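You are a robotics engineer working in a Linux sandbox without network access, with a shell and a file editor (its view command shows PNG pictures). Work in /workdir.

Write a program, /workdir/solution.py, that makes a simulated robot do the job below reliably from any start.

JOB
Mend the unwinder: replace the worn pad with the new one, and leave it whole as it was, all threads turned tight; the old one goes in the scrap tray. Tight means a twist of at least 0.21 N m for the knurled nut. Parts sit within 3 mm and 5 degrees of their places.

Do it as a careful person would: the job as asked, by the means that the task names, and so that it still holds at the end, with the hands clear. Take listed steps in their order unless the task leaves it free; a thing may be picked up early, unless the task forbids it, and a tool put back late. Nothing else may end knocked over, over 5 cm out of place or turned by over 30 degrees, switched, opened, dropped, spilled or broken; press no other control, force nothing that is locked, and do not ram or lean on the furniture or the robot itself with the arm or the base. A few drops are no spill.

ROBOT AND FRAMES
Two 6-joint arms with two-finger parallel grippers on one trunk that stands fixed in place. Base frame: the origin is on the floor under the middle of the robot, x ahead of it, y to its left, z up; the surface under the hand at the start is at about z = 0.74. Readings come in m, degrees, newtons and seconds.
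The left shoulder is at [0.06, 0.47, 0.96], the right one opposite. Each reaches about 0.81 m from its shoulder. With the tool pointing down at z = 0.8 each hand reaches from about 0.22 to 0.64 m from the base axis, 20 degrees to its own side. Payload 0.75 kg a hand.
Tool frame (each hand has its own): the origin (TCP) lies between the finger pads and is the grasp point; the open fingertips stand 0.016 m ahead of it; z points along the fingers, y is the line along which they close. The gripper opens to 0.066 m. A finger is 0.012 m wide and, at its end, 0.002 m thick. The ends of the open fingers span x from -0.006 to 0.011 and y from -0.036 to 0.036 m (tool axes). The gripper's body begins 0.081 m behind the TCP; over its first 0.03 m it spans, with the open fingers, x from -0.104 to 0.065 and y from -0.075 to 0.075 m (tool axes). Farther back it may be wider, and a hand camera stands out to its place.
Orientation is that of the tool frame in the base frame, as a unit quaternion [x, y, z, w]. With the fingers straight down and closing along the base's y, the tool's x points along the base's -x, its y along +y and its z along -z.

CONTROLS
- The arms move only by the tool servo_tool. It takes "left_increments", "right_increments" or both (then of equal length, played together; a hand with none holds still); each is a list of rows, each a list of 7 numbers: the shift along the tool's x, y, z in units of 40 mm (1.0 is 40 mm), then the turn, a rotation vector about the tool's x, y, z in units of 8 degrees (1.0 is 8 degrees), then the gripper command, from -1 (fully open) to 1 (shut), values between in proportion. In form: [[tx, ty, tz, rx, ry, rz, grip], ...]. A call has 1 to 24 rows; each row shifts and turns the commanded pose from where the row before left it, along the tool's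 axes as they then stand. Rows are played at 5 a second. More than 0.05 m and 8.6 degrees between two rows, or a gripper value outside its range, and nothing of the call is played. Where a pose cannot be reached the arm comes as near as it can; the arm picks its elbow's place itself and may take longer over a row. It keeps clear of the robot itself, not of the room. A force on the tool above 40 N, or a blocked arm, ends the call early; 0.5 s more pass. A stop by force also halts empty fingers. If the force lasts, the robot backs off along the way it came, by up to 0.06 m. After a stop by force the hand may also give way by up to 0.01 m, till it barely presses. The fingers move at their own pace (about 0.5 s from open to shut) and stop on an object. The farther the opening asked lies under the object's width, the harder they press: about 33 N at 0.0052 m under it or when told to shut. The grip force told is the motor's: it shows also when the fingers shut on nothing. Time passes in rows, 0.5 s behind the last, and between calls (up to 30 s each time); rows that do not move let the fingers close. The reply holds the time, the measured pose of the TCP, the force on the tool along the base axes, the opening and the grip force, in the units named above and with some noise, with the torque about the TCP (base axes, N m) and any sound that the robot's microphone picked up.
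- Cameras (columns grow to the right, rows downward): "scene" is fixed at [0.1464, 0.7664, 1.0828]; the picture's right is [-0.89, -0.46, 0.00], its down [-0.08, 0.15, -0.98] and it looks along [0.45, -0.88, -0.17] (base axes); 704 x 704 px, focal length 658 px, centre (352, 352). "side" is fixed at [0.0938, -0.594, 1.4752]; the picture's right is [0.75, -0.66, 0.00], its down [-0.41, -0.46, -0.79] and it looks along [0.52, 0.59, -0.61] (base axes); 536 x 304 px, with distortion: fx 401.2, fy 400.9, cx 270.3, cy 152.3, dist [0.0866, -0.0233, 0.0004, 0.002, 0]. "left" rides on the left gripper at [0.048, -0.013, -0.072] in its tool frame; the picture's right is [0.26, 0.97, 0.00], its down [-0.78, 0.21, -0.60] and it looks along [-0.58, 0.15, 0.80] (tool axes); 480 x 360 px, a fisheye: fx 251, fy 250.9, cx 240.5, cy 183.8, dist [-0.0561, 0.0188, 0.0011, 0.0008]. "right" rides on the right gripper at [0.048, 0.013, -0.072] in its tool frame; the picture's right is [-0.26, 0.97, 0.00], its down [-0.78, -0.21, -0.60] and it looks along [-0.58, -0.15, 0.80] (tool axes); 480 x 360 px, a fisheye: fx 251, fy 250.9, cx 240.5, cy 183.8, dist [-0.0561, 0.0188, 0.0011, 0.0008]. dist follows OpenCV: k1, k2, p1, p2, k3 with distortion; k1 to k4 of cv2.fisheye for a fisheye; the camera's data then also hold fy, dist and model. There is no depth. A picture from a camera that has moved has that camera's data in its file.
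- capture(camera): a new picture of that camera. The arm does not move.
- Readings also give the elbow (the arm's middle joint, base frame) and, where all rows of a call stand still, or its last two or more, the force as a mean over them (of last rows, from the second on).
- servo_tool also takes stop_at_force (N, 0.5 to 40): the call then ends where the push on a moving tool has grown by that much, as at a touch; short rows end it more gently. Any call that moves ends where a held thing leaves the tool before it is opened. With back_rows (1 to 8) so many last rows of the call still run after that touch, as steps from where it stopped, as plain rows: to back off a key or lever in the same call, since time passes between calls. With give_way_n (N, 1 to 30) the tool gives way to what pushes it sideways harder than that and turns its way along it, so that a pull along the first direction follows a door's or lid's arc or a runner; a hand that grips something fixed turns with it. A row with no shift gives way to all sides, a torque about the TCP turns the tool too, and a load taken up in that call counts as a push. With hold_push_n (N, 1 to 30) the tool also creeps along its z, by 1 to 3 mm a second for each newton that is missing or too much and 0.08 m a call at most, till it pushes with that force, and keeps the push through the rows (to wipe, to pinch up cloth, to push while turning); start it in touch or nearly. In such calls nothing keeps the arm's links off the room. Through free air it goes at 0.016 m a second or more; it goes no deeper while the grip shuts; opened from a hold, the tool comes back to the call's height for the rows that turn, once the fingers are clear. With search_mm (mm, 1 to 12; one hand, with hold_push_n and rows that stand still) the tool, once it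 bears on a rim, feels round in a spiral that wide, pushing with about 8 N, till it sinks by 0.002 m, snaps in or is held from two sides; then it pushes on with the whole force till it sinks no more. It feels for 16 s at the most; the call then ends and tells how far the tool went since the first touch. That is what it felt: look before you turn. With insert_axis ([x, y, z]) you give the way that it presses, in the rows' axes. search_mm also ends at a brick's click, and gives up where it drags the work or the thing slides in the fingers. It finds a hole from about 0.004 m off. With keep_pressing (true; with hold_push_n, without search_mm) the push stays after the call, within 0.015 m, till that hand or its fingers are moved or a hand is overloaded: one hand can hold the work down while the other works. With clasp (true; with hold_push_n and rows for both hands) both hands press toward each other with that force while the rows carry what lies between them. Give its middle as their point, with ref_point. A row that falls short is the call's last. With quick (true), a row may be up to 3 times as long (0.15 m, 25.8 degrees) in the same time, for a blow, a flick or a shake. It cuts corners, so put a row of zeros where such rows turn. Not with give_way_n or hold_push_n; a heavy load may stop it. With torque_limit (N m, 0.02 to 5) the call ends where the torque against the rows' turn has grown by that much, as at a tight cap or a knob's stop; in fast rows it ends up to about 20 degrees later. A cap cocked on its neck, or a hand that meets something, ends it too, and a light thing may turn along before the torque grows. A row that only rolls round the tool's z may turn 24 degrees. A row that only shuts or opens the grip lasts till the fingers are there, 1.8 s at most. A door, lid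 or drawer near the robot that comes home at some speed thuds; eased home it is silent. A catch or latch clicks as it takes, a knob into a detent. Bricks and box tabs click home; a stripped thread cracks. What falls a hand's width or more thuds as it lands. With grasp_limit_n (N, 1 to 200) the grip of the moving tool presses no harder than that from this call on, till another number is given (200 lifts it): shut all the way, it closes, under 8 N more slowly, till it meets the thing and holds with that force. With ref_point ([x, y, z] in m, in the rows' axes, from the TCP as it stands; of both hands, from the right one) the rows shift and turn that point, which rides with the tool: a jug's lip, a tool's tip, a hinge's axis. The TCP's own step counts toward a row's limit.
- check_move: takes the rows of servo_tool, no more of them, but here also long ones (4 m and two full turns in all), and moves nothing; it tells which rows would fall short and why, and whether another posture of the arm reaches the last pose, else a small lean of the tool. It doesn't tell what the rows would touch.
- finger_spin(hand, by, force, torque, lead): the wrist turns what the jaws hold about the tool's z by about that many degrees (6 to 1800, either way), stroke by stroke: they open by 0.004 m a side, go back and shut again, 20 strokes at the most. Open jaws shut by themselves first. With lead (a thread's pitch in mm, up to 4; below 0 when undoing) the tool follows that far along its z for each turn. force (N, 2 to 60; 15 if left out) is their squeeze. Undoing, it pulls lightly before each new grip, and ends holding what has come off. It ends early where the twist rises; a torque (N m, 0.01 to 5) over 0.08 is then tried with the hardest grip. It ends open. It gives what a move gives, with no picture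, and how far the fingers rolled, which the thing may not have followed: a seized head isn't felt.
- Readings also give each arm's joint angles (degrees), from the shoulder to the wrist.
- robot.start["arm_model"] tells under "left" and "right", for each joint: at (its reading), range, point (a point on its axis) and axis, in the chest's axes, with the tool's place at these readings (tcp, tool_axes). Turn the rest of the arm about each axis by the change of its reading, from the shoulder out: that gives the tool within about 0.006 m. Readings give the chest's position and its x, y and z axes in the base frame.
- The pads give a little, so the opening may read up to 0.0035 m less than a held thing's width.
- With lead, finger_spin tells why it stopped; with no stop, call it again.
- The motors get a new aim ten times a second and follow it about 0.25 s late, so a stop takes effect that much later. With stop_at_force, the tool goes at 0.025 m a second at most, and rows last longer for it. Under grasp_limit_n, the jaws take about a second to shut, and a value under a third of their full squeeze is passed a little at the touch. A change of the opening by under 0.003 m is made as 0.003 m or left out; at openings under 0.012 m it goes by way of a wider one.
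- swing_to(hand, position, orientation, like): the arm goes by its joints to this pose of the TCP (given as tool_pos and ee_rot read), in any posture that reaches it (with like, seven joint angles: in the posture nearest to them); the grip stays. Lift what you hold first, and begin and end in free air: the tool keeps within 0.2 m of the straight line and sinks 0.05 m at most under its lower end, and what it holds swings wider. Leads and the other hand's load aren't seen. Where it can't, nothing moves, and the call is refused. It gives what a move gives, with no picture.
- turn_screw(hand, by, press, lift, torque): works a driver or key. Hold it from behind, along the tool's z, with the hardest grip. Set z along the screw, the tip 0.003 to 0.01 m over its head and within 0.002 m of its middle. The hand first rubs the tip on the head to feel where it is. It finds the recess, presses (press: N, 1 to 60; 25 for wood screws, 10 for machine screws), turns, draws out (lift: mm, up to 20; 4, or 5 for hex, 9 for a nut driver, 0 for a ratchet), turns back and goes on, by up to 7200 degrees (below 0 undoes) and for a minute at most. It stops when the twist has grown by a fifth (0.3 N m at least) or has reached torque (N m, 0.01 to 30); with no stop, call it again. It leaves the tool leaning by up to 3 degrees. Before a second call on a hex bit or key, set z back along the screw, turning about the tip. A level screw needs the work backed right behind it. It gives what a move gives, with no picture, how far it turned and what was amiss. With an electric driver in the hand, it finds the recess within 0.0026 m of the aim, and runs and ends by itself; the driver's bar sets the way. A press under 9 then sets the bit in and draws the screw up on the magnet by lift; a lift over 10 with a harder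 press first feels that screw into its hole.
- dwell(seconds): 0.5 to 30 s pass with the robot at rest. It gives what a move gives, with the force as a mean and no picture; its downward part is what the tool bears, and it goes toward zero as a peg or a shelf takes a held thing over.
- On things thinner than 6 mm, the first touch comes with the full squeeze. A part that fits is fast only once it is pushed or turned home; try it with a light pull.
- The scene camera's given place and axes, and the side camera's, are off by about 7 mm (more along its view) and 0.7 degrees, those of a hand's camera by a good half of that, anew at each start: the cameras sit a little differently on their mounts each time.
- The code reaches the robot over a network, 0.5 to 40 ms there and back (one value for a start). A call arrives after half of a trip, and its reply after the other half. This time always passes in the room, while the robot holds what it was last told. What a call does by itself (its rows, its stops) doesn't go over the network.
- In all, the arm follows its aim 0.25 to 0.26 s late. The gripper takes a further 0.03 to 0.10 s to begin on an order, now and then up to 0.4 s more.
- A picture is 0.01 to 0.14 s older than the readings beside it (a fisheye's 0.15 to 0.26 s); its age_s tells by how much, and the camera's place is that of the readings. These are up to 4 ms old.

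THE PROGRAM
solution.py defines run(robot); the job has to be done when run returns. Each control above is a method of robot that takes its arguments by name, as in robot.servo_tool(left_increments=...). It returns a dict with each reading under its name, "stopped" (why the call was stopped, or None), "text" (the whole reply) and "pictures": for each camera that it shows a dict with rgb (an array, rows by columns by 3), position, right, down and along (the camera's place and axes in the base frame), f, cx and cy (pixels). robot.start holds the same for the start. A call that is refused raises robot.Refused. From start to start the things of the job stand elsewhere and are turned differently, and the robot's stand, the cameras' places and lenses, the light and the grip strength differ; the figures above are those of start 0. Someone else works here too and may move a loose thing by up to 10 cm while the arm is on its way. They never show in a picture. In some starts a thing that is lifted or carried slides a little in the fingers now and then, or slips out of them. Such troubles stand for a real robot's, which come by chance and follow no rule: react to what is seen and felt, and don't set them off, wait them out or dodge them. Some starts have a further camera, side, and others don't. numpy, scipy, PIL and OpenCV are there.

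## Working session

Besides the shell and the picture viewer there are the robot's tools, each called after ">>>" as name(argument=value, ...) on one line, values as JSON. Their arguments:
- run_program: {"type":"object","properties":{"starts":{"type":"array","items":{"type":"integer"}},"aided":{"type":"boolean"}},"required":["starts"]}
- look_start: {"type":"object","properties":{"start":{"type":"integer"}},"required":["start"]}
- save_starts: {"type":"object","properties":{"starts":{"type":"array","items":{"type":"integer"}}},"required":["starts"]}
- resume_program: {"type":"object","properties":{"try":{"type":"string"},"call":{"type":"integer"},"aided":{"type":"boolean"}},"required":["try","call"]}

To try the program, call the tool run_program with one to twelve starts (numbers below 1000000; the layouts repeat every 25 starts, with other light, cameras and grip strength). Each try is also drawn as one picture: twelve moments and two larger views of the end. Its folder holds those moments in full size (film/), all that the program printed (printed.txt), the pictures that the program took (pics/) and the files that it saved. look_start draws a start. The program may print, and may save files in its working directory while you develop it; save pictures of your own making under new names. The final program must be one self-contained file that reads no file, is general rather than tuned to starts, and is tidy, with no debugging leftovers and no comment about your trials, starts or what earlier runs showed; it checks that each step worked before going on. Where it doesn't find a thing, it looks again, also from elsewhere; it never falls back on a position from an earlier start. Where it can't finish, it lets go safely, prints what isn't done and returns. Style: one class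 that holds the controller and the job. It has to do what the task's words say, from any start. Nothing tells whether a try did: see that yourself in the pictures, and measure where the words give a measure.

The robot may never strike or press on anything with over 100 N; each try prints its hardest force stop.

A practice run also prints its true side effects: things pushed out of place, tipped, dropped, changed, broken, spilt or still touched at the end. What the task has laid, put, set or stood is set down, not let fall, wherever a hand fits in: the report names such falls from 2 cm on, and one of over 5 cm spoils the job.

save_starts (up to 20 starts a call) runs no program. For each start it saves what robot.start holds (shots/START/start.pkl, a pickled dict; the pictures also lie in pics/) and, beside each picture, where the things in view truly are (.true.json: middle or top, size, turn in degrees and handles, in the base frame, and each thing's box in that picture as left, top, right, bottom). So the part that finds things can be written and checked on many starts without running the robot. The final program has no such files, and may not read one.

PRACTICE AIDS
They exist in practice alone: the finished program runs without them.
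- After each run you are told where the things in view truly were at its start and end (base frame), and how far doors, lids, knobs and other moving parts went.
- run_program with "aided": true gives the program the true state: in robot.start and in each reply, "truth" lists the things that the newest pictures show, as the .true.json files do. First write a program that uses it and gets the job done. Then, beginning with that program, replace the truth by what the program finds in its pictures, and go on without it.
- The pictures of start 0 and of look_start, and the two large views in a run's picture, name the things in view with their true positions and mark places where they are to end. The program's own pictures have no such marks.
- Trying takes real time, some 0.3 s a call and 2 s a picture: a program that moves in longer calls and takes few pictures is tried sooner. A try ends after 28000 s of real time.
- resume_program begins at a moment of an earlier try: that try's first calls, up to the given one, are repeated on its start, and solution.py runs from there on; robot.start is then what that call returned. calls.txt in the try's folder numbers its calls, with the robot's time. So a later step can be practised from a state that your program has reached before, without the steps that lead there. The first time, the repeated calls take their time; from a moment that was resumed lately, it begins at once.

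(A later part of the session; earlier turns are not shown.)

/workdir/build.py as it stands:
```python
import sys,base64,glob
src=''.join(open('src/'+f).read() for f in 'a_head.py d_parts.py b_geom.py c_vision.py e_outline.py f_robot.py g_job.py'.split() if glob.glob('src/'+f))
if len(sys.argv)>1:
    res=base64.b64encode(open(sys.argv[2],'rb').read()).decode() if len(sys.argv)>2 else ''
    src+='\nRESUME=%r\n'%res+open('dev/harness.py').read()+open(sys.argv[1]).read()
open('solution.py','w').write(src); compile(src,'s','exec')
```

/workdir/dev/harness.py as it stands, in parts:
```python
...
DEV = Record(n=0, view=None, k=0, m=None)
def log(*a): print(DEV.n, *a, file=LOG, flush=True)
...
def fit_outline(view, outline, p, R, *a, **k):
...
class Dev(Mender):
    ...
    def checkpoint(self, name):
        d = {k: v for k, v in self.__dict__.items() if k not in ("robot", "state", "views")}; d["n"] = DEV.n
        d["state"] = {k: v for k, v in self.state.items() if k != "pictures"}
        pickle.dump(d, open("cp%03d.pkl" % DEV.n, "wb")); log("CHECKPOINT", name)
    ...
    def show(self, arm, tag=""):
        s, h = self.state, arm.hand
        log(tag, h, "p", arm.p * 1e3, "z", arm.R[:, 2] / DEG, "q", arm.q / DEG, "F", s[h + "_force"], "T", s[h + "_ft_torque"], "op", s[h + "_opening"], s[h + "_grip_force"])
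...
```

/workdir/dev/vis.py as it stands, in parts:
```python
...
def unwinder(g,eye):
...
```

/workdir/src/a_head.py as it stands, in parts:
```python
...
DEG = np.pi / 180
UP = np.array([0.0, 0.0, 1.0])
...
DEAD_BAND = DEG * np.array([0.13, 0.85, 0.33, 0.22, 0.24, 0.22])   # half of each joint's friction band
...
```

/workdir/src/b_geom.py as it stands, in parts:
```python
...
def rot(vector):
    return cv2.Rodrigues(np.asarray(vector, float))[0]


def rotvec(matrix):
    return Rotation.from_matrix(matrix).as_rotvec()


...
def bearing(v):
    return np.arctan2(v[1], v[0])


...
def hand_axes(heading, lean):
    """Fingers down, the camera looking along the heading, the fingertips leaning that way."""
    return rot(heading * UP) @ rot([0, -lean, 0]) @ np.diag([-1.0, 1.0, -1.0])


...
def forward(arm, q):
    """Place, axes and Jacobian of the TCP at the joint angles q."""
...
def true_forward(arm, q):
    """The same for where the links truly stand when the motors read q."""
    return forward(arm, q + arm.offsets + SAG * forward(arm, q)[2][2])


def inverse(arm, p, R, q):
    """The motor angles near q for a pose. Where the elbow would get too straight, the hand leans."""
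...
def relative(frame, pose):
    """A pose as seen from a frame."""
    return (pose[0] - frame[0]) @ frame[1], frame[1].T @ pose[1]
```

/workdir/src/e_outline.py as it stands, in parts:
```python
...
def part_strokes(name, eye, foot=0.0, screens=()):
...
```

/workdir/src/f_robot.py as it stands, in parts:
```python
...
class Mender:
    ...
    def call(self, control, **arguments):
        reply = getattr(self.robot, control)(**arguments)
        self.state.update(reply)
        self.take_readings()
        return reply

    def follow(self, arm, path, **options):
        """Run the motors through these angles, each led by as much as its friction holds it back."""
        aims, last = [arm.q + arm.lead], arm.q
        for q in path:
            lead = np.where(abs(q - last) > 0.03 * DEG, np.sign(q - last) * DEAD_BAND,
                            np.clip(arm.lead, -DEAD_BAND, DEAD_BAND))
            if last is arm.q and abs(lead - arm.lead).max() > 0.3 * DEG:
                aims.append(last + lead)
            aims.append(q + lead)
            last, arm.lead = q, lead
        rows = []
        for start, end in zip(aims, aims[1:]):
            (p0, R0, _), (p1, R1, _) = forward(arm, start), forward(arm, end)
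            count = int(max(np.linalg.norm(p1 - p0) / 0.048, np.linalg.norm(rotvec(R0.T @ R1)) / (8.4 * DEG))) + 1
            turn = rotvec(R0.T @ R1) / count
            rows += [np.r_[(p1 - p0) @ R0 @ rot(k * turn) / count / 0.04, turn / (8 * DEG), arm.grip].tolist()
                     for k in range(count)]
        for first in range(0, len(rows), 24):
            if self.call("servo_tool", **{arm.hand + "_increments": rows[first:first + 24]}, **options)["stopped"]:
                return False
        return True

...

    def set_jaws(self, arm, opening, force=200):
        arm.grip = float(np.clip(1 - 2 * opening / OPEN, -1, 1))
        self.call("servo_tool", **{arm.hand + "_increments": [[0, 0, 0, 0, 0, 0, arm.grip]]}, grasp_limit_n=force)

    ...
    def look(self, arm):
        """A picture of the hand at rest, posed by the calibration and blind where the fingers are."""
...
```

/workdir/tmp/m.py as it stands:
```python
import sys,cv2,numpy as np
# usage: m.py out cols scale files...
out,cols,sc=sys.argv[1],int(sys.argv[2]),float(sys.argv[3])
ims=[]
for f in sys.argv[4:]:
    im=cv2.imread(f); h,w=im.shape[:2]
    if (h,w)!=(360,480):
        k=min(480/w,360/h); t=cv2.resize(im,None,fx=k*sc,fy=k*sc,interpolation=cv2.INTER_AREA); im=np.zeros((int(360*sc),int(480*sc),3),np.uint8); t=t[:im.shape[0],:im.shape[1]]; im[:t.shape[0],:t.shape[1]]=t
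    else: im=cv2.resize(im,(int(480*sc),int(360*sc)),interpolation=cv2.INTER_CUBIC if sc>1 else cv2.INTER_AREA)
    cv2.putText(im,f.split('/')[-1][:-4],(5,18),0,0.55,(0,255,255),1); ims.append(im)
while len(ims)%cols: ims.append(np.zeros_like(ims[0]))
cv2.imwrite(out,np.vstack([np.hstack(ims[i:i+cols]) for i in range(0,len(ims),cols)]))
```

```bash
cd /workdir; ls runs/006_start8; cut -c1-330 runs/006_start8/log.txt
```

```text
calls.txt
cp033.pkl
cp050.pkl
film
film.png
log.txt
pics
printed.txt
solution.py
v000_0.jpg
v000_1.jpg
v004_0.jpg
v007_0.jpg
v010_0.jpg
v013_0.jpg
v016_0.jpg
v021_0.jpg
v024_0.jpg
v027_0.jpg
v030_0.jpg
v033_0.jpg
v042_0.jpg
v050_0.jpg
views.pkl
0   fit v000_0.jpg find_mount n 86 share 0.96 p [ 296.48  197.23 1113.92] moved [ 1.49  0.17 -7.31] [-0.31  0.14  0.19]
0   fit v000_1.jpg find_mount n 89 share 0.99 p [ 335.84 -117.58  995.05] moved [ 0.7  -0.46 -4.55] [ 0.29  0.09 -0.24]
1 glide l [ 300.  370. 1000.] err [-0.65  0.18  1.62] [-0.42 -0.31 -0.09] dq [-26.81 -18.99  43.68  -0.   -24.92 -51.72] qerr [-0.19 -0.49  0.13  0.29 -0.07 -0.34] F [5.3, -3.5, 2.9]
2 glide r [360.59  -9.47 980.  ] err [-0.62  0.13 -3.94] [-0.77  0.15  0.1 ] dq [  4.29  25.76 -40.13   0.03  13.91 -52.18] qerr [ 0.17  0.76 -0.65 -0.31  0.62  0.02] F [-9.3, -13.7, -3.5]
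4   truth new pad [0.39, 0.127, 0.745] t0 y53.0; reel plate [0.483, 0.104, 0.794] t0 y-82.0; bonding tape reel [0.483, 0.104, 0.797] t0 y-82.0; reel cheek [0.483, 0.104, 0.816] t0 y-82.0; knurled nut [0.483, 0.104, 0.832] t0 y-82.0
4   fit v004_0.jpg <genexpr> n 231 share 0.97 p [502.21  83.45 733.36] moved [ 9.86 -4.14  1.19] [ -2.6   -1.21 -10.62]
4   fit v004_0.jpg <genexpr> n 231 share 0.97 p [502.22  83.45 733.36] moved [ 9.97  3.02 -6.64] [ -2.6   -1.22 -10.62]
4   calib unw [493.49 104.08 740.01] -86.2 (array([-0.,  0.,  0.,  0.,  0., -0.]), array([ 53.29, -12.61, -76.79])) (array([-0.  , -0.15, -0.55,  2.29, -1.01, -0.  ]), array([ 50.03,  17.33, -74.3 ])) cost 1.1 t 0.1
5 glide r [418.05 -52.59 900.  ] err [ 2.68 -0.63 -0.32] [ 0.37  0.15 -0.33] dq [ -7.64  -1.5   18.17  -2.11 -15.8  -14.88] qerr [-0.38  0.19 -0.29  0.37 -0.08 -0.09] F [0.1, 0.0, 2.9]
7   truth new pad [0.39, 0.127, 0.745] t0 y53.0; reel plate [0.483, 0.104, 0.794] t0 y-82.0; bonding tape reel [0.483, 0.104, 0.797] t0 y-82.0; reel cheek [0.483, 0.104, 0.816] t0 y-82.0; knurled nut [0.483, 0.104, 0.832] t0 y-82.0
7   fit v007_0.jpg <genexpr> n 238 share 0.94 p [499.21 109.63 742.86] moved [-0.02  2.85 -2.25] [ 0.71 -0.15  0.14]
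7   calib unw [484.37 110.66 739.94] -81.5 (array([-0.,  0.,  0.,  0.,  0., -0.]), array([ 53.29, -12.61, -76.79])) (array([ 0.  , -0.74,  0.7 ,  1.94, -1.36, -4.55]), array([ 49.95,  17.09, -74.51])) cost 14.4 t 0.1
8 glide r [356.21  -6.64 900.  ] err [-2.57  2.12  0.08] [ 0.01 -0.29  0.41] dq [ 8.41  0.4  -0.98  0.02  0.47 34.49] qerr [ 0.43 -0.05  0.07 -0.25 -0.19  0.05] F [-8.7, -12.1, -0.6]
10   truth new pad [0.39, 0.127, 0.745] t0 y53.0; reel plate [0.483, 0.104, 0.794] t0 y-82.0; bonding tape reel [0.483, 0.104, 0.797] t0 y-82.0; reel cheek [0.483, 0.104, 0.816] t0 y-82.0; knurled nut [0.483, 0.104, 0.832] t0 y-82.0
10   fit v010_0.jpg <genexpr> n 243 share 0.94 p [484.83 110.81 739.95] moved [2.12 1.05 1.79] [-0.2  -0.2  -0.41]
10   calib unw [484.29 110.28 739.95] -81.8 (array([ 0.,  0.,  0., -0., -0.,  0.]), array([ 53.29, -12.61, -76.79])) (array([ 0.  , -0.97,  1.12,  2.  , -1.63, -4.37]), array([ 49.89,  17.05, -74.59])) cost 18.1 t 0.1
11 glide r [384.58 -26.06 870.  ] err [ 1.31 -2.15  0.22] [-0.21  0.28 -0.5 ] dq [ -4.01 -12.06  30.17   0.2  -37.88 -15.26] qerr [-0.24 -0.03 -0.08  0.01  0.44  0.27] F [7.3, 10.6, -2.6]
13   truth new pad [0.39, 0.127, 0.745] t0 y53.0; reel plate [0.483, 0.104, 0.794] t0 y-82.0; bonding tape reel [0.483, 0.104, 0.797] t0 y-82.0; reel cheek [0.483, 0.104, 0.816] t0 y-82.0; knurled nut [0.483, 0.104, 0.832] t0 y-82.0
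13   fit v013_0.jpg <genexpr> n 210 share 0.89 p [484.94 109.95 740.22] moved [-1.02  1.41  0.6 ] [0.14 0.09 0.04]
13   calib unw [484.84 109.29 740.01] -81.9 (array([-0.,  0., -0.,  0.,  0.,  0.]), array([ 53.29, -12.61, -76.79])) (array([-0.  , -1.05,  1.26,  1.87, -1.66, -4.23]), array([ 49.96,  16.92, -74.61])) cost 20.2 t 0.1
14 glide r [385.21 -26.52 890.  ] err [-1.48  0.97 -0.32] [ 0.33 -0.09  0.35] dq [  0.18   6.1  -16.9    0.02  22.49  -0.34] qerr [ 0.13 -0.24  0.52  0.17 -0.6  -0.26] F [-6.5, -9.4, 0.4]
16   truth new pad [0.39, 0.127, 0.745] t0 y53.0; reel plate [0.483, 0.104, 0.794] t0 y-82.0; bonding tape reel [0.483, 0.104, 0.797] t0 y-82.0; reel cheek [0.483, 0.104, 0.816] t0 y-82.0; knurled nut [0.483, 0.104, 0.832] t0 y-82.0
16   fit v016_0.jpg <genexpr> n 227 share 0.94 p [485.01 108.84 740.52] moved [1.55 0.62 2.31] [ 0.03 -0.37 -0.11]
16   calib unw [484.68 108.93 739.99] -81.9 (array([-0., -0.,  0.,  0.,  0., -0.]), array([ 53.29, -12.61, -76.79])) (array([ 0.  , -1.07,  1.3 ,  1.88, -1.64, -4.16]), array([ 49.95,  16.89, -74.63])) cost 24.0 t 0.2
17 glide r [383.55 -25.8  960.  ] err [-0.9   1.16 -0.32] [0.07 0.11 0.23] dq [ 0.   -2.45 -9.22 -0.02 11.69  0.03] qerr [ 0.09  0.12 -0.15  0.15  0.04 -0.15] F [2.2, 2.3, -3.8]
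18 glide r [ 300. -370. 1000.] err [-1.32 -1.47  2.45] [ 0.9  -0.61 -0.2 ] dq [-31.34 -52.61  62.64  -0.31  -1.82  -2.02] qerr [-0.66 -1.05  0.46  0.65 -0.3  -0.59] F [6.5, 3.2, 1.4]
19 glide l [385.62 193.13 980.  ] err [-1.13 -0.29 -8.31] [1.19 0.75 0.14] dq [ 18.13  32.31 -33.69  -0.39   1.75   3.04] qerr [ 0.32  1.08  0.04 -0.44  0.21  0.54] F [-7.3, 6.7, -2.4]
21   truth new pad [0.39, 0.127, 0.745] t0 y53.0; reel plate [0.483, 0.104, 0.794] t0 y-82.0; bonding tape reel [0.483, 0.104, 0.797] t0 y-82.0; reel cheek [0.483, 0.104, 0.816] t0 y-82.0; knurled nut [0.483, 0.104, 0.832] t0 y-82.0
21   fit v021_0.jpg <genexpr> n 181 share 0.79 p [489.83 100.85 738.6 ] moved [ 3.57 -0.89 -4.74] [ 1.64 -1.82 -3.9 ]
21   fit v021_0.jpg <genexpr> n 181 share 0.79 p [489.83 100.85 738.6 ] moved [ 6.7  -1.52 -1.4 ] [ 1.68 -1.79 -5.84]
21   calib unw [489.67 105.21 739.98] -82.4 (array([-1.8 , -0.21, -0.06,  2.48,  0.6 ,  1.11]), array([ 53.28, -12.59, -76.81])) (array([-0.49, -1.07,  1.31,  1.88, -1.64, -4.15]), array([ 49.95,  16.89, -74.63])) cost 25.8 t 0.2
22 glide l [442.59  88.38 900.  ] err [1.03 0.36 0.31] [0.23 0.36 0.03] dq [  5.97  26.17 -29.1   -1.99   1.23  63.03] qerr [-0.14  0.5  -0.97  0.09  0.89 -0.12] F [-8.5, 7.8, -0.5]
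24   truth new pad [0.39, 0.127, 0.745] t0 y53.0; reel plate [0.483, 0.104, 0.794] t0 y-82.0; bonding tape reel [0.483, 0.104, 0.797] t0 y-82.0; reel cheek [0.483, 0.104, 0.816] t0 y-82.0; knurled nut [0.483, 0.104, 0.832] t0 y-82.0
24   fit v024_0.jpg <genexpr> n 231 share 0.99 p [491.35 106.89 739.48] moved [ 0.1   0.61 -1.32] [-0.35 -0.08 -0.08]
24   calib unw [487.22 106.64 740.04] -82.0 (array([-1.42, -0.47,  0.3 ,  2.43,  0.67,  1.96]), array([ 53.48, -12.71, -76.71])) (array([-0.31, -1.11,  1.34,  1.87, -1.61, -4.33]), array([ 49.99,  16.82, -74.61])) cost 30.4 t 0.2
25 glide l [496.23 155.82 900.  ] err [ 1.28 -0.09 -1.25] [-0.27 -0.18  0.23] dq [  -9.39   -0.9     1.83   -0.14   -1.33 -129.97] qerr [-0.11  0.06  0.14  0.12 -0.5   0.1 ] F [-11.3, 8.0, -0.5]
27   truth new pad [0.39, 0.127, 0.745] t0 y53.0; reel plate [0.483, 0.104, 0.794] t0 y-82.0; bonding tape reel [0.483, 0.104, 0.797] t0 y-82.0; reel cheek [0.483, 0.104, 0.816] t0 y-82.0; knurled nut [0.483, 0.104, 0.832] t0 y-82.0
27   fit v027_0.jpg <genexpr> n 232 share 0.95 p [487.11 107.26 740.47] moved [-0.11  0.62  0.44] [ 0.27 -0.34  0.09]
27   calib unw [486.24 107.19 740.06] -81.9 (array([-1.47, -0.53,  0.46,  2.58,  0.7 ,  2.04]), array([ 53.84, -12.56, -76.57])) (array([-0.23, -1.12,  1.36,  1.86, -1.6 , -4.4 ]), array([ 50.01,  16.79, -74.6 ])) cost 35.3 t 0.3
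28 glide l [379.63 197.92 870.  ] err [ 0.5  -2.07  5.66] [-0.81 -0.25  0.16] dq [  4.82 -29.88  58.65  -0.17 -48.57  64.83] qerr [-0.01 -0.67 -0.16  0.71  0.11 -0.29] F [5.6, -4.9, -2.9]
30   truth new pad [0.39, 0.127, 0.745] t0 y53.0; reel plate [0.483, 0.104, 0.794] t0 y-82.0; bonding tape reel [0.483, 0.104, 0.797] t0 y-82.0; reel cheek [0.483, 0.104, 0.816] t0 y-82.0; knurled nut [0.483, 0.104, 0.832] t0 y-82.0
30   fit v030_0.jpg <genexpr> n 198 share 0.91 p [488.38 106.68 739.33] moved [ 1.01 -2.47 -0.44] [0.44 0.02 0.14]
30   calib unw [485.9  107.58 739.12] -81.8 (array([-1.42, -0.79,  1.13,  2.51,  0.17,  2.24]), array([ 53.93, -12.4 , -76.79])) (array([-0.2 , -1.01,  1.32,  1.85, -1.63, -4.46]), array([ 50.07,  16.76, -74.57])) cost 47.7 t 0.3
31 glide l [463.05 127.01 890.  ] err [-3.    3.09 -6.3 ] [ 0.68  0.55 -0.1 ] dq [ -0.1   23.43 -43.97  -0.52  33.48  -0.1 ] qerr [ 0.01  0.12  0.97 -0.17 -0.24 -0.03] F [-8.9, 6.7, 0.0]
33   truth new pad [0.39, 0.127, 0.745] t0 y53.0; reel plate [0.483, 0.104, 0.794] t0 y-82.0; bonding tape reel [0.483, 0.104, 0.797] t0 y-82.0; reel cheek [0.483, 0.104, 0.816] t0 y-82.0; knurled nut [0.483, 0.104, 0.832] t0 y-82.0
33   fit v033_0.jpg <genexpr> n 166 share 0.71 p [485.54 107.56 739.65] moved [2.06 0.88 1.2 ] [-0.17  0.01 -0.13]
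33   calib unw [485.95 107.66 739.08] -81.8 (array([-1.43, -0.76,  1.1 ,  2.51,  0.18,  2.2 ]), array([ 53.92, -12.44, -76.78])) (array([-0.19, -0.99,  1.31,  1.86, -1.64, -4.41]), array([ 50.06,  16.78, -74.57])) cost 50.7 t 0.3
33 CHECKPOINT calibrated
34 jaws left p [461.32 130.11 883.41] z [  5.24  -4.   -56.91] q [41.81 34.68 73.39 -2.98 65.24 -2.28] F [-9.0, 8.2, -0.5] T [-0.19, -0.14, -0.01] op 0.0459 0.0
35 glide l [485.95 107.66 868.  ] err [ 0.14 -1.33 -0.14] [-0.54 -0.03  0.25] dq [ -0.01  13.96 -22.83   0.38  15.45   0.03] qerr [-0.05 -0.09  0.19  0.41 -0.48  0.13] F [-10.6, 10.2, -1.0]
36 glide l [485.95 107.66 868.  ] err [ 1.37 -1.36 -0.23] [ 0.11 -0.26 -0.07] dq [ 0.05  0.09 -0.19 -0.41  0.48 -0.13] qerr [ 0.11  0.44 -0.79 -0.27  0.22  0.07] F [-7.9, 8.8, 0.4]
37 glide l [485.95 107.66 868.  ] err [-0.07 -0.89 -0.79] [-0.1  -0.02  0.01] dq [-0.11 -0.44  0.79  0.27 -0.22 -0.07] qerr [ 0.05  0.11 -0.05  0.07 -0.14  0.05] F [14.4, -14.3, -1.6]
38 glide l [485.95 107.66 868.  ] err [-0.97  1.68 -0.02] [ 0.47  0.2  -0.12] dq [-0.05 -0.11  0.05 -0.07  0.14 -0.05] qerr [ 0.01 -0.06  0.13 -0.23  0.4  -0.07] F [10.0, -9.3, -2.6]
39 glide l [485.95 107.66 868.  ] err [ 1.25 -1.09  1.1 ] [-0.53  0.11  0.37] dq [-0.01  0.06 -0.13  0.23 -0.4   0.07] qerr [-0.17  0.16 -0.51  0.5   0.09  0.13] F [-9.4, 8.2, 0.3]
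40 glide l [485.95 107.66 868.  ] err [ 0.55 -0.33 -0.54] [ 0.12 -0.4  -0.4 ] dq [ 0.17 -0.16  0.51 -0.5  -0.09 -0.13] qerr [ 0.12 -0.02  0.14 -0.37 -0.35 -0.23] F [12.5, -10.8, -1.9]
42   truth new pad [0.39, 0.127, 0.745] t0 y53.0; reel plate [0.483, 0.104, 0.794] t0 y-82.0; bonding tape reel [0.483, 0.104, 0.797] t0 y-82.0; reel cheek [0.483, 0.104, 0.816] t0 y-82.0; knurled nut [0.483, 0.104, 0.832] t0 y-82.0
42   fit v042_0.jpg run n 222 share 0.97 p [485.69 107.55 739.52] moved [-0.27 -0.11  0.43] [-0.11 -0.05 -0.15]
43 glide l [485.95 107.66 843.5 ] err [-0.91  0.6   2.06] [-0.23  0.26  0.15] dq [-0.12  1.35  2.08  0.37 -3.21  0.23] qerr [-0.11 -0.38  0.32  0.36  0.11 -0.04] F [0.9, -1.5, 3.6]
44 glide l [485.95 107.66 843.5 ] err [-0.41  1.22 -0.9 ] [0.21 0.08 0.16] dq [ 0.11  0.38 -0.32 -0.36 -0.11  0.04] qerr [-0.03 -0.06  0.28 -0.11 -0.03  0.16] F [-11.0, 10.4, 1.3]
45 glide l [485.95 107.66 843.5 ] err [-0.93 -0.72 -0.97] [0.17 0.08 0.  ] dq [ 0.03  0.06 -0.28  0.11  0.03 -0.16] qerr [ 0.15  0.15 -0.1  -0.08  0.12  0.17] F [-12.2, 10.3, -0.6]
46 glide l [485.95 107.66 843.5 ] err [ 0.28 -1.1  -0.94] [-0.19 -0.03 -0.39] dq [-0.15 -0.15  0.1   0.08 -0.12 -0.17] qerr [ 0.02  0.17 -0.15  0.13 -0.17 -0.4 ] F [13.2, -11.7, -3.2]
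47 glide l [485.95 107.66 843.5 ] err [-0.9   2.37  0.37] [0.46 0.29 0.27] dq [-0.02 -0.17  0.15 -0.13  0.17  0.4 ] qerr [-0.07 -0.13  0.18 -0.17  0.47  0.24] F [4.6, -5.1, -4.4]
48 glide l [485.95 107.66 843.5 ] err [ 2.27 -1.85  1.74] [-0.66 -0.56  0.03] dq [ 0.07  0.13 -0.18  0.17 -0.47 -0.24] qerr [-0.06 -0.12 -0.11  0.15 -0.62 -0.06] F [-4.7, 4.0, 1.2]
50   truth new pad [0.39, 0.127, 0.745] t0 y53.0; reel plate [0.483, 0.104, 0.794] t0 y-82.0; bonding tape reel [0.483, 0.104, 0.797] t0 y-82.0; reel cheek [0.483, 0.104, 0.816] t0 y-82.0; knurled nut [0.483, 0.104, 0.832] t0 y-82.0
50   fit v050_0.jpg run n 201 share 0.93 p [485.84 107.91 739.8 ] moved [-0.11  0.25  0.72] [-0.1  -0.03 -0.07]
50 CHECKPOINT at nut
51 jaws left p [488.21 105.86 844.25] z [  0.45  -0.67 -57.29] q [41.71 49.97 52.65 -2.35 76.48 -2.38] F [-9.5, 7.4, 0.0] T [-0.22, -0.21, 0.1] op 0.0289 12.2
53   truth new pad [0.39, 0.127, 0.745] t0 y53.0; reel plate [0.483, 0.104, 0.794] t0 y-82.0; bonding tape reel [0.483, 0.104, 0.797] t0 y-82.0; reel cheek [0.483, 0.104, 0.816] t0 y-82.0; knurled nut [0.483, 0.104, 0.832] t0 y-82.0
54 finger_spin {'hand': 'left', 'by': -360, 'force': 20, 'lead': -1.25} stopped None | clock: 126.4 / fingers rolled: -127.0 / strokes: 5
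54  left p [482.32  97.23 829.62] z [ -0.3   -1.33 -57.28] q [ 42.43  51.33  52.91  -1.31  74.9  175.37] F [6.4, -7.1, 3.1] T [0.2, 0.14, 0.01] op 0.0651 0.0
56   truth new pad [0.39, 0.127, 0.745] t0 y53.0; reel plate [0.484, 0.104, 0.794] t0 y-82.0; bonding tape reel [0.484, 0.104, 0.797] t0 y-82.0; reel cheek [0.484, 0.104, 0.817] t0 y-83.0; knurled nut [0.483, 0.104, 0.833] t0 y37.0
57 finger_spin {'hand': 'left', 'by': -360, 'force': 20, 'lead': -1.25} stopped the arm has no room for the strokes | clock: 161.6 / fingers rolled: -3.0 / strokes: 3 / stopped: the arm has no room for the strokes
57  left p [490.06 104.62 832.37] z [ -0.4   -1.7  -57.27] q [ 41.22  51.29  52.45  -0.92  75.27 175.33] F [6.0, -6.4, 3.0] T [0.23, 0.09, 0.0] op 0.0263 18.8
59   truth new pad [0.39, 0.127, 0.745] t0 y53.0; reel plate [0.484, 0.104, 0.794] t0 y-82.0; bonding tape reel [0.484, 0.104, 0.797] t0 y-82.0; reel cheek [0.483, 0.104, 0.816] t0 y-77.0; knurled nut [0.483, 0.104, 0.833] t0 y36.0
```

View /workdir/runs/006_start8/film.png

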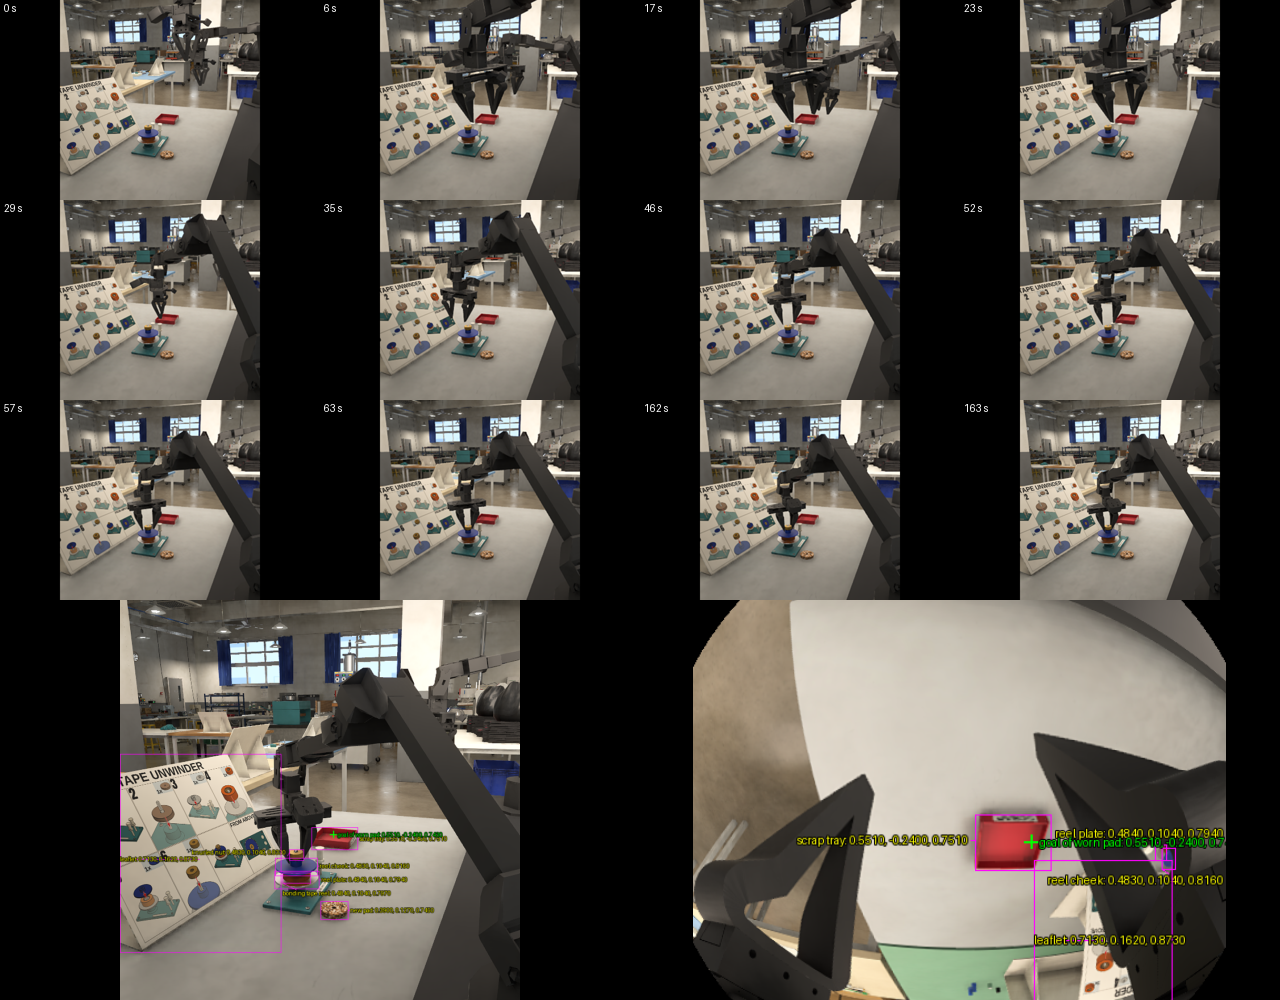

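```bash
cd /workdir; tail -12 runs/006_start8/calls.txt; python3 tmp/m.py tmp/a.png 2 0.8 runs/006_start8/v033_0.jpg runs/006_start8/v042_0.jpg runs/006_start8/v050_0.jpg runs/006_start8/v021_0.jpg; ls runs/006_start8/pics | tail
```

```text
48 58.4 s servo_tool
49 59.5 s dwell
50 59.5 s capture
51 61.6 s servo_tool
52 62.6 s dwell
53 62.6 s capture
54 126.4 s finger_spin
55 127.5 s dwell
56 127.5 s capture
57 161.6 s finger_spin
58 162.6 s dwell
59 162.6 s capture
051_left.json
051_left.png
060_left.json
060_left.png
064_left.json
064_left.png
068_left.json
068_left.png
072_left.json
072_left.png
```

View /workdir/tmp/a.png

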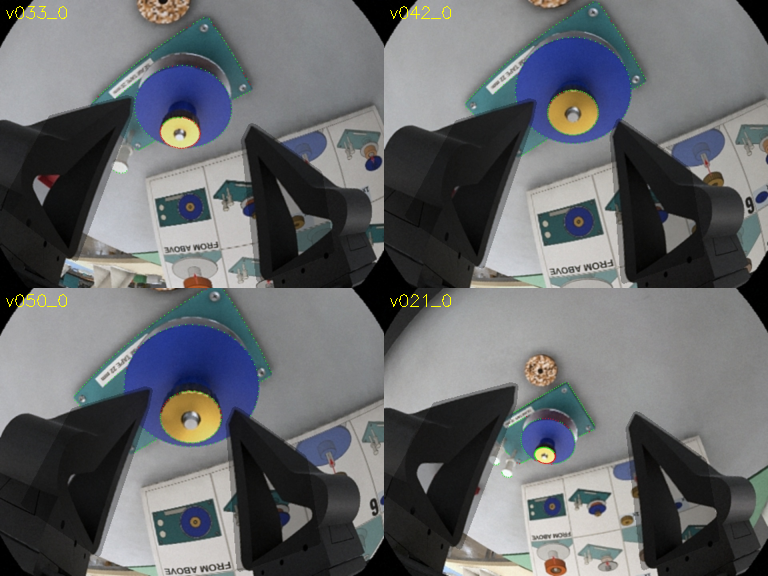

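```bash
cd /workdir; cat > dev/e5.py <<'E'
def run(robot):
    m=Dev(robot); w=m.worker
    def go(tag,rows):
        q0,p0,R0=w.q,w.p,w.R; t0=m.state['clock']
        m.call('servo_tool',left_increments=[[r[0]/40,r[1]/40,r[2]/40,r[3]/8,r[4]/8,r[5]/8,-1] for r in rows])
        log(tag,'dt %.1f'%(m.state['clock']-t0),'dq',(w.q-q0)/DEG,'dp tool',(w.p-p0)@R0*1e3,'F',m.state['left_force'])
    for i in range(5): go('zero',[[0]*6]*2)
    for i in range(3): go('zero24',[[0]*6]*24)
    for i in range(8): go('roll.3',[[0,0,0,0,0,.3]])
    for i in range(14): go('y.3',[[0,.3,0,0,0,0]])
    for i in range(8): go('y.1x12',[[0,.1,0,0,0,0]]*12)
    for i in range(8): go('y1.2',[[0,1.2,0,0,0,0]])
    for i in range(5): go('y-5',[[0,-5,0,0,0,0]])
    for i in range(8): go('roll20',[[0,0,0,0,0,20*(-1)**i]])
    for i in range(14): go('z-3',[[0,0,-3,0,0,0]])
    for i in range(6): go('z+-',[[0,0,5,0,0,0],[0,0,-5,0,0,0]])
    for i in range(6): go('zero',[[0]*6]*2)
    for i in range(3):
        q0=w.q; m.call('dwell',seconds=2); log('dwell',(w.q-q0)/DEG)
E
python3 build.py dev/e5.py runs/006_start8/cp033.pkl
```

```text
(no output)
```

>>> resume_program(try="006_start8", call=33, aided=true)

```text
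start 8: the program ran to its end; ended at 150 s after 88 calls; force stops 0; side effects: none; picture: runs/007_start8/film.png
truly, at the start (base frame, m): new pad middle [0.39, 0.127, 0.745], turned 53.0 degrees; reel plate middle [0.483, 0.104, 0.794], turned -82.0 degrees; bonding tape reel middle [0.483, 0.104, 0.797], turned -82.0 degrees; reel cheek middle [0.483, 0.104, 0.816], turned -82.0 degrees; knurled nut middle [0.483, 0.104, 0.832], turned -82.0 degrees; scrap tray top [0.551, -0.24, 0.743], turned -82.0 degrees; scrap tray middle [0.551, -0.24, 0.751], turned -82.0 degrees
truly, at the end (base frame, m): new pad middle [0.39, 0.127, 0.745], turned 53.0 degrees; reel plate middle [0.483, 0.104, 0.794], turned -82.0 degrees; bonding tape reel middle [0.483, 0.104, 0.797], turned -82.0 degrees; reel cheek middle [0.483, 0.104, 0.816], turned -82.0 degrees; knurled nut middle [0.483, 0.104, 0.832], turned -82.0 degrees; scrap tray top [0.551, -0.24, 0.743], turned -82.0 degrees; leaflet middle [0.713, 0.162, 0.873], turned -91.0 degrees; scrap tray middle [0.551, -0.24, 0.751], turned -82.0 degrees
```

```bash
cd /workdir; cut -c1-200 $(ls -d runs/* | tail -1)/log.txt
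```

```text
34 zero dt 1.0 dq [ 0.03  0.   -0.   -0.04  0.01  0.02] dp tool [ 0.03 -0.13  0.01] F [-8.5, 8.3, -1.1]
35 zero dt 0.9 dq [0. 0. 0. 0. 0. 0.] dp tool [0. 0. 0.] F [-8.1, 8.7, 0.3]
36 zero dt 1.0 dq [0. 0. 0. 0. 0. 0.] dp tool [0. 0. 0.] F [-7.7, 7.8, -0.4]
37 zero dt 0.9 dq [0. 0. 0. 0. 0. 0.] dp tool [0. 0. 0.] F [-9.2, 7.9, -0.2]
38 zero dt 1.0 dq [0. 0. 0. 0. 0. 0.] dp tool [0. 0. 0.] F [-9.3, 7.3, -1.1]
39 zero24 dt 5.3 dq [-0.01  0.01 -0.01 -0.   -0.01 -0.  ] dp tool [-0.06  0.06  0.01] F [-8.1, 8.4, 0.0]
40 zero24 dt 5.4 dq [0. 0. 0. 0. 0. 0.] dp tool [0. 0. 0.] F [-8.8, 7.9, -0.2]
41 zero24 dt 5.3 dq [0. 0. 0. 0. 0. 0.] dp tool [0. 0. 0.] F [-8.7, 7.7, -0.2]
42 roll.3 dt 0.8 dq [-0.01  0.47 -0.84 -0.18  0.9   0.03] dp tool [-0.48  0.68  0.3 ] F [-8.9, 8.1, -0.9]
43 roll.3 dt 0.7 dq [-0.01  0.05 -0.17  0.07 -0.44 -0.52] dp tool [-2.37 -0.09 -0.39] F [0.9, -1.1, 2.0]
44 roll.3 dt 0.8 dq [-0.   -0.01  0.05 -0.01 -0.21 -0.4 ] dp tool [-0.44  0.06  0.17] F [3.4, -3.4, 3.0]
45 roll.3 dt 0.7 dq [ 0.01  0.01 -0.01  0.   -0.    0.  ] dp tool [-0.06 -0.07  0.01] F [2.6, -3.5, 2.7]
46 roll.3 dt 0.8 dq [-0.02 -0.    0.01 -0.09  0.18 -0.32] dp tool [0.68 0.41 0.02] F [-6.1, 5.2, 1.3]
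47 roll.3 dt 0.7 dq [-0.    0.01 -0.02  0.02  0.03 -0.01] dp tool [ 0.04 -0.01  0.01] F [-5.7, 4.8, 1.1]
48 roll.3 dt 0.7 dq [ 0.01 -0.01  0.09 -0.12 -0.08 -0.53] dp tool [0.24 0.28 0.38] F [-3.1, 3.4, 0.3]
49 roll.3 dt 0.8 dq [ 0.    0.01 -0.03 -0.03  0.11  0.  ] dp tool [ 0.25  0.07 -0.02] F [-3.4, 4.3, 0.6]
50 y.3 dt 0.9 dq [-0.01  0.03 -0.01  0.03  0.06 -0.34] dp tool [0.26 0.02 0.26] F [-3.6, 3.0, 0.4]
51 y.3 dt 0.8 dq [ 0.02 -0.01  0.03 -0.05 -0.04 -0.21] dp tool [-0.    0.    0.03] F [-0.8, 0.5, 0.6]
52 y.3 dt 0.7 dq [0. 0. 0. 0. 0. 0.] dp tool [0. 0. 0.] F [-1.4, 1.1, 2.1]
53 y.3 dt 0.8 dq [-0.01  0.01 -0.01  0.   -0.01 -0.11] dp tool [-0.06  0.06  0.01] F [-3.3, 2.3, 1.3]
54 y.3 dt 0.7 dq [0. 0. 0. 0. 0. 0.] dp tool [0. 0. 0.] F [-3.6, 2.1, 1.1]
55 y.3 dt 0.8 dq [-0.03  0.   -0.   -0.01 -0.   -0.01] dp tool [-0.    0.27  0.01] F [-3.4, 2.3, 0.2]
56 y.3 dt 0.7 dq [-0.04 -0.    0.01  0.    0.   -0.02] dp tool [ 0.05  0.37 -0.  ] F [-2.5, 2.1, 2.2]
57 y.3 dt 0.8 dq [0. 0. 0. 0. 0. 0.] dp tool [0. 0. 0.] F [-2.8, 1.9, 1.5]
58 y.3 dt 0.7 dq [-0.05 -0.02  0.    0.    0.01 -0.08] dp tool [ 0.03  0.49 -0.19] F [-2.4, 2.4, 2.2]
59 y.3 dt 0.8 dq [-0.05 -0.    0.01  0.    0.   -0.03] dp tool [0.05 0.5  0.  ] F [-1.5, 1.6, 1.5]
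60 y.3 dt 0.7 dq [0. 0. 0. 0. 0. 0.] dp tool [0. 0. 0.] F [-3.1, 1.0, 1.7]
61 y.3 dt 0.8 dq [-0.03 -0.    0.01  0.01  0.   -0.07] dp tool [ 0.05  0.22 -0.  ] F [-2.9, 2.4, 1.9]
62 y.3 dt 0.7 dq [0. 0. 0. 0. 0. 0.] dp tool [0. 0. 0.] F [-3.2, 1.5, 0.8]
63 y.3 dt 0.8 dq [-0.04  0.01 -0.01  0.   -0.01 -0.02] dp tool [-0.06  0.36  0.01] F [-3.8, 2.0, 1.8]
64 y.1x12 dt 2.9 dq [-0.16  0.03 -0.02  0.01 -0.03 -0.18] dp tool [-0.05  1.46  0.21] F [-2.2, 1.4, 0.1]
65 y.1x12 dt 3.0 dq [-0.1  -0.02  0.02  0.01  0.01 -0.1 ] dp tool [ 0.15  0.92 -0.1 ] F [-1.9, 0.9, 0.9]
66 y.1x12 dt 2.9 dq [-0.18  0.   -0.01  0.02 -0.01 -0.19] dp tool [0.04 1.63 0.02] F [-7.9, 7.7, -0.3]
67 y.1x12 dt 3.0 dq [-0.21  0.04  0.01  0.02  0.01 -0.21] dp tool [0.3  1.82 0.39] F [-8.8, 7.6, -0.5]
68 y.1x12 dt 2.9 dq [-0.1   0.01 -0.04 -0.01 -0.05 -0.1 ] dp tool [-0.3   0.99 -0.07] F [-7.7, 6.9, 0.4]
69 y.1x12 dt 3.0 dq [-0.12  0.02 -0.12  0.02  0.08 -0.17] dp tool [-0.27  1.06 -0.37] F [-9.8, 9.1, -0.9]
70 y.1x12 dt 2.9 dq [-0.22 -0.03  0.02  0.04  0.02 -0.17] dp tool [ 0.24  1.89 -0.19] F [-5.7, 4.7, 0.6]
71 y.1x12 dt 2.9 dq [-0.14  0.02 -0.11  0.03  0.02 -0.18] dp tool [-0.4   1.23 -0.33] F [-10.1, 7.3, -1.0]
72 y1.2 dt 0.8 dq [-0.01  0.01  0.01  0.02 -0.01 -0.06] dp tool [0.08 0.08 0.18] F [-8.3, 7.2, -0.5]
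73 y1.2 dt 0.7 dq [-0.19 -0.02 -0.01 -0.01  0.01 -0.15] dp tool [ 0.08  1.82 -0.17] F [-5.0, 3.5, -0.6]
74 y1.2 dt 0.8 dq [-0.15  0.09 -0.04  0.01  0.01 -0.18] dp tool [0.11 1.4  0.6 ] F [-9.2, 7.7, -0.2]
75 y1.2 dt 0.7 dq [-0.15 -0.02 -0.15  0.11  0.05 -0.09] dp tool [-0.63  1.09 -0.84] F [-9.0, 8.3, -0.4]
76 y1.2 dt 0.8 dq [-0.12  0.06 -0.04 -0.02  0.04 -0.16] dp tool [0.12 1.19 0.34] F [-6.1, 5.2, 0.3]
77 y1.2 dt 0.7 dq [-0.03  0.01 -0.04 -0.01  0.04 -0.01] dp tool [-0.06  0.27 -0.09] F [-8.8, 7.4, -0.4]
78 y1.2 dt 0.8 dq [-0.17 -0.01 -0.03  0.02  0.04 -0.19] dp tool [ 0.06  1.49 -0.23] F [-5.8, 4.5, 0.8]
79 y1.2 dt 0.7 dq [-0.16  0.01  0.03  0.02 -0.01 -0.18] dp tool [0.32 1.36 0.27] F [-5.7, 4.0, 0.5]
80 y-5 dt 0.8 dq [ 0.2   0.02 -0.02 -0.03  0.02  0.15] dp tool [-0.18 -1.78  0.03] F [-3.6, 2.9, 1.0]
81 y-5 dt 0.7 dq [ 0.66  0.01 -0.02  0.02 -0.01  0.63] dp tool [-0.61 -6.14 -0.02] F [-2.0, 2.4, 1.3]
82 y-5 dt 0.8 dq [ 0.55 -0.    0.04  0.   -0.16  0.58] dp tool [-0.74 -5.06  0.13] F [2.0, -1.4, 3.1]
83 y-5 dt 0.7 dq [ 0.55  0.01 -0.03 -0.09  0.    0.64] dp tool [-0.42 -4.81 -0.09] F [2.9, -3.8, 3.1]
84 y-5 dt 0.7 dq [ 0.54  0.    0.11 -0.09 -0.03  0.59] dp tool [ 0.26 -4.72  0.51] F [3.4, -3.4, 1.8]
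85 roll20 dt 0.8 dq [ -0.01   0.01   0.21   0.01  -0.07 -19.45] dp tool [ 1.   -0.02  1.09] F [3.7, -3.8, 1.2]
86 roll20 dt 0.8 dq [ 0.   -0.01  0.12  0.03 -0.   19.02] dp tool [ 0.52 -0.32  0.43] F [2.4, -2.5, 1.5]
87 roll20 dt 0.7 dq [  0.02   0.02  -0.02   0.11  -0.05 -19.38] dp tool [-0.26 -0.54  0.09] F [-1.6, 1.2, 0.1]
88 roll20 dt 0.9 dq [-0.02 -0.01  0.01 -0.   -0.03 19.7 ] dp tool [ 0.01  0.22 -0.06] F [1.3, -0.9, 0.8]
89 roll20 dt 0.9 dq [ -0.02  -0.01  -0.01  -0.04   0.36 -19.4 ] dp tool [ 1.19  0.19 -0.15] F [-5.8, 5.0, -0.1]
90 roll20 dt 0.7 dq [ 0.02  0.01 -0.02  0.03  0.02 19.27] dp tool [-0.1  -0.19  0.01] F [-2.5, 2.0, 0.2]
91 roll20 dt 0.8 dq [  0.02   0.01  -0.01  -0.27  -0.02 -19.06] dp tool [-0.05  0.6   0.04] F [-1.8, 1.1, 1.2]
92 roll20 dt 0.7 dq [ 0.02 -0.    0.    0.07 -0.01 18.84] dp tool [-0.19 -0.31 -0.01] F [-2.1, 0.5, 0.6]
93 z-3 dt 0.8 dq [-0.01 -0.02  0.03  0.02 -0.2   0.45] dp tool [-0.56  0.1  -0.04] F [-0.1, -0.7, -0.5]
94 z-3 dt 0.7 dq [ 0.03  0.03 -0.01  0.01  0.34  0.06] dp tool [ 1.23 -0.31  0.27] F [2.3, -1.4, -2.9]
95 z-3 dt 0.8 dq [-0.   -0.02 -0.01  0.01  0.36  0.07] dp tool [ 1.16 -0.06 -0.24] F [2.1, -0.9, -3.2]
96 z-3 dt 0.7 dq [-0.01 -0.02  0.03 -0.    0.34 -0.01] dp tool [ 1.33  0.06 -0.02] F [1.5, -2.0, -3.8]
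97 z-3 dt 0.8 dq [ 0.02 -0.13 -0.01 -0.01  0.37  0.  ] dp tool [ 0.93 -0.14 -1.22] F [2.2, -2.1, -5.0]
98 z-3 dt 0.7 dq [ 0.02 -0.25 -0.01  0.02  0.39 -0.  ] dp tool [ 0.76 -0.26 -2.28] F [1.3, -0.9, -5.2]
99 z-3 dt 0.8 dq [-0.01 -0.22 -0.2  -0.05  0.49 -0.01] dp tool [ 0.13  0.28 -2.92] F [1.2, -1.5, -4.9]
100 z-3 dt 0.7 dq [-0.   -0.27 -0.13 -0.    0.32 -0.01] dp tool [-0.16  0.08 -3.09] F [0.0, -0.3, -5.8]
101 z-3 dt 0.7 dq [ 0.01 -0.25 -0.16  0.    0.41 -0.01] dp tool [ 0.06 -0.05 -3.03] F [0.4, -0.2, -6.6]
102 z-3 dt 0.8 dq [ 0.01 -0.28 -0.22  0.04  0.5  -0.06] dp tool [-0.02 -0.21 -3.6 ] F [0.7, -0.6, -5.3]
103 z-3 dt 0.8 dq [ 0.02 -0.18 -0.18 -0.01  0.45  0.05] dp tool [ 0.21 -0.11 -2.52] F [1.1, -0.4, -5.3]
104 z-3 dt 0.7 dq [ 0.07 -0.33 -0.02 -0.01  0.34  0.03] dp tool [ 0.42 -0.54 -3.07] F [0.9, -0.8, -6.0]
105 z-3 dt 0.7 dq [ 0.02 -0.27 -0.15  0.01  0.38 -0.  ] dp tool [-0.02 -0.19 -3.22] F [0.1, -1.0, -4.6]
106 z-3 dt 0.8 dq [ 0.02 -0.11 -0.23  0.01  0.35  0.  ] dp tool [-0.18 -0.19 -2.09] F [1.9, -0.7, -4.9]
107 z+- dt 0.9 dq [-0.01 -0.01 -0.25 -0.    0.2  -0.01] dp tool [-0.65  0.13 -1.33] F [0.0, 0.2, -5.1]
108 z+- dt 1.0 dq [ 0.04  0.01 -0.05 -0.    0.04  0.02] dp tool [-0.12 -0.36 -0.19] F [0.4, 0.3, -5.1]
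109 z+- dt 0.9 dq [-0.02  0.   -0.01  0.03 -0.06 -0.01] dp tool [-0.24  0.06 -0.01] F [3.2, -2.3, -3.8]
110 z+- dt 1.0 dq [0. 0. 0. 0. 0. 0.] dp tool [0. 0. 0.] F [2.2, -2.6, -4.7]
111 z+- dt 0.9 dq [ 0.01 -0.1   0.03 -0.01  0.    0.01] dp tool [-0.03 -0.05 -0.81] F [4.8, -4.4, -3.5]
112 z+- dt 1.0 dq [-0.01 -0.   -0.01 -0.    0.   -0.  ] dp tool [-0.07  0.07 -0.09] F [2.3, -3.0, -4.3]
113 zero dt 0.9 dq [ 0.01 -0.01  0.01  0.    0.01  0.  ] dp tool [ 0.06 -0.07 -0.01] F [2.0, -1.2, -3.3]
114 zero dt 1.0 dq [0. 0. 0. 0. 0. 0.] dp tool [0. 0. 0.] F [1.6, -1.4, -4.5]
115 zero dt 0.9 dq [0. 0. 0. 0. 0. 0.] dp tool [0. 0. 0.] F [1.3, -0.5, -4.8]
116 zero dt 1.0 dq [0. 0. 0. 0. 0. 0.] dp tool [0. 0. 0.] F [3.0, -1.8, -4.4]
117 zero dt 0.9 dq [0. 0. 0. 0. 0. 0.] dp tool [0. 0. 0.] F [1.9, -1.2, -4.0]
118 zero dt 0.9 dq [0. 0. 0. 0. 0. 0.] dp tool [0. 0. 0.] F [2.1, -2.0, -4.7]
119 dwell [-0.01  0.01 -0.01 -0.   -0.01 -0.  ]
120 dwell [0. 0. 0. 0. 0. 0.]
121 dwell [0. 0. 0. 0. 0. 0.]
```

```bash
cd /workdir; python3 - <<'E'
s=open('src/f_robot.py').read()
a=s.index('    def follow('); b=s.index('    def set_jaws(')
s=s[:a]+'''    def play(self, arm, steps, **options):
        """Play steps (shift, turn) in the tool's axes; tells whether they ran to their end."""
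        rows = [np.r_[step[:3] / 0.04, step[3:] / (8 * DEG), arm.grip].tolist() for step in steps]
        return not any(self.call("servo_tool", **{arm.hand + "_increments": rows[k:k + 24]}, **options)["stopped"]
                       for k in range(0, len(rows), 24))

    def follow(self, arm, path, **options):
        """Run the motors through these angles, each led by as much as its friction holds it back."""
        aims, last = [arm.q + arm.lead], arm.q
        for q in path:
            lead = np.sign(q - last) * DEAD_BAND * (abs(q - last) > 0.02 * DEG)
            if last is arm.q and abs(lead - arm.lead).max() > 0.4 * DEG:
                aims.append(last + lead)
            aims.append(q + lead)
            last, arm.lead = q, lead
        steps = []
        for start, end in zip(aims, aims[1:]):
            shift, turn = relative(forward(arm, start), forward(arm, end))
            turn = rotvec(turn)
            count = int(max(np.linalg.norm(shift) / 0.048, np.linalg.norm(turn) / (8.4 * DEG))) + 1
            steps += [np.r_[shift @ rot(k * turn / count), turn] / count for k in range(count)]
        return self.play(arm, steps, **options)

    def glide(self, arm, p, R=None, step=0.025, **options):
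        """Go straight to a pose, at most `step` a row, easing into it."""
        turn = np.zeros(3) if R is None else rotvec(R @ arm.R.T)
        count = int(max(np.linalg.norm(p - arm.p) / step, np.linalg.norm(turn) / (7 * DEG))) + 1
        path = [arm.q]
        for share in np.r_[1:count, count - 0.25, count] / count:
            path.append(inverse(arm, arm.p + share * (p - arm.p), rot(share * turn) @ arm.R, path[-1]))
        return self.follow(arm, path[1:], **options)

    def settle(self, arm, p, R, tolerance=0.0006, step=0.025):
        """Go to a pose, then trim the place with single joints while friction holds the others."""
        goal = inverse(arm, p, R, arm.q)
        p, R, jacobian = true_forward(arm, goal)
        for _ in range(10):
            if np.linalg.norm(p - arm.p) > 0.005 or np.linalg.norm(rotvec(R @ arm.R.T)) > 1.2 * DEG:
                self.glide(arm, p, R, step)
                continue
            trimming = [0, 1, 4]
            change = np.linalg.lstsq(jacobian[:3, trimming], p - arm.p, rcond=0.05)[0]
            needed = abs(change) * np.linalg.norm(jacobian[:3, trimming], axis=0) > tolerance * np.array([1, 2, 1])
            if not needed.any():
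                return True
            q = arm.q.copy()
            q[trimming] += change * needed
            self.follow(arm, [q])
        return False

    def roll(self, arm, angle, step=22 * DEG, **options):
        """Turn the wrist alone, counterclockwise as seen from above."""
        count = int(abs(angle) / step) + 1
        return self.play(arm, [np.r_[np.zeros(5), -angle / count]] * count, **options)

'''+s[b:]
open('src/f_robot.py','w').write(s)
s=open('dev/harness.py').read()
s=s.replace('''    def set_jaws(''','''    def settle(self, arm, p, R, *a, **k):
        n = DEV.n; r = super().settle(arm, p, R, *a, **k)
        log("settle", r, "calls", DEV.n - n, "err", (arm.p - p) * 1e3, rotvec(arm.R @ R.T) / DEG); return r
    def set_jaws(''')
open('dev/harness.py','w').write(s)
E
cat > dev/e6.py <<'E'
def run(robot):
    m=Dev(robot); w=m.worker
    c=m.unwinder[0]; h=bearing(c-w.shoulder); R=hand_axes(h,0)
    m.set_jaws(w,0.042)
    m.settle(w,np.r_[c[:2],0.868],R)
    z=0.8435
    m.roll(w,-150*DEG)
    for i in range(7):
        m.settle(w,np.r_[c[:2],z],hand_axes(h-150*DEG,0),step=0.008)
        m.set_jaws(w,0,200 if i==0 else 20)
        m.follow(w,[inverse(w,w.p+0.001*UP,w.R,w.q)])
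        z0=w.p[2]
        for k in range(2):
            m.roll(w,150*DEG,step=15*DEG); m.show(w,'turned')
        z=z+w.p[2]-z0
        v=m.look(w)
        fit_outline(v,lambda eye:part_strokes('nut',eye),np.r_[c[:2],z-0.0185],np.eye(3),0.003,0.5*DEG)
        m.checkpoint('stroke')
        m.set_jaws(w,0.042)
        m.roll(w,-300*DEG); m.show(w,'back')
E
python3 build.py dev/e6.py runs/006_start8/cp033.pkl
```

```text
(no output)
```

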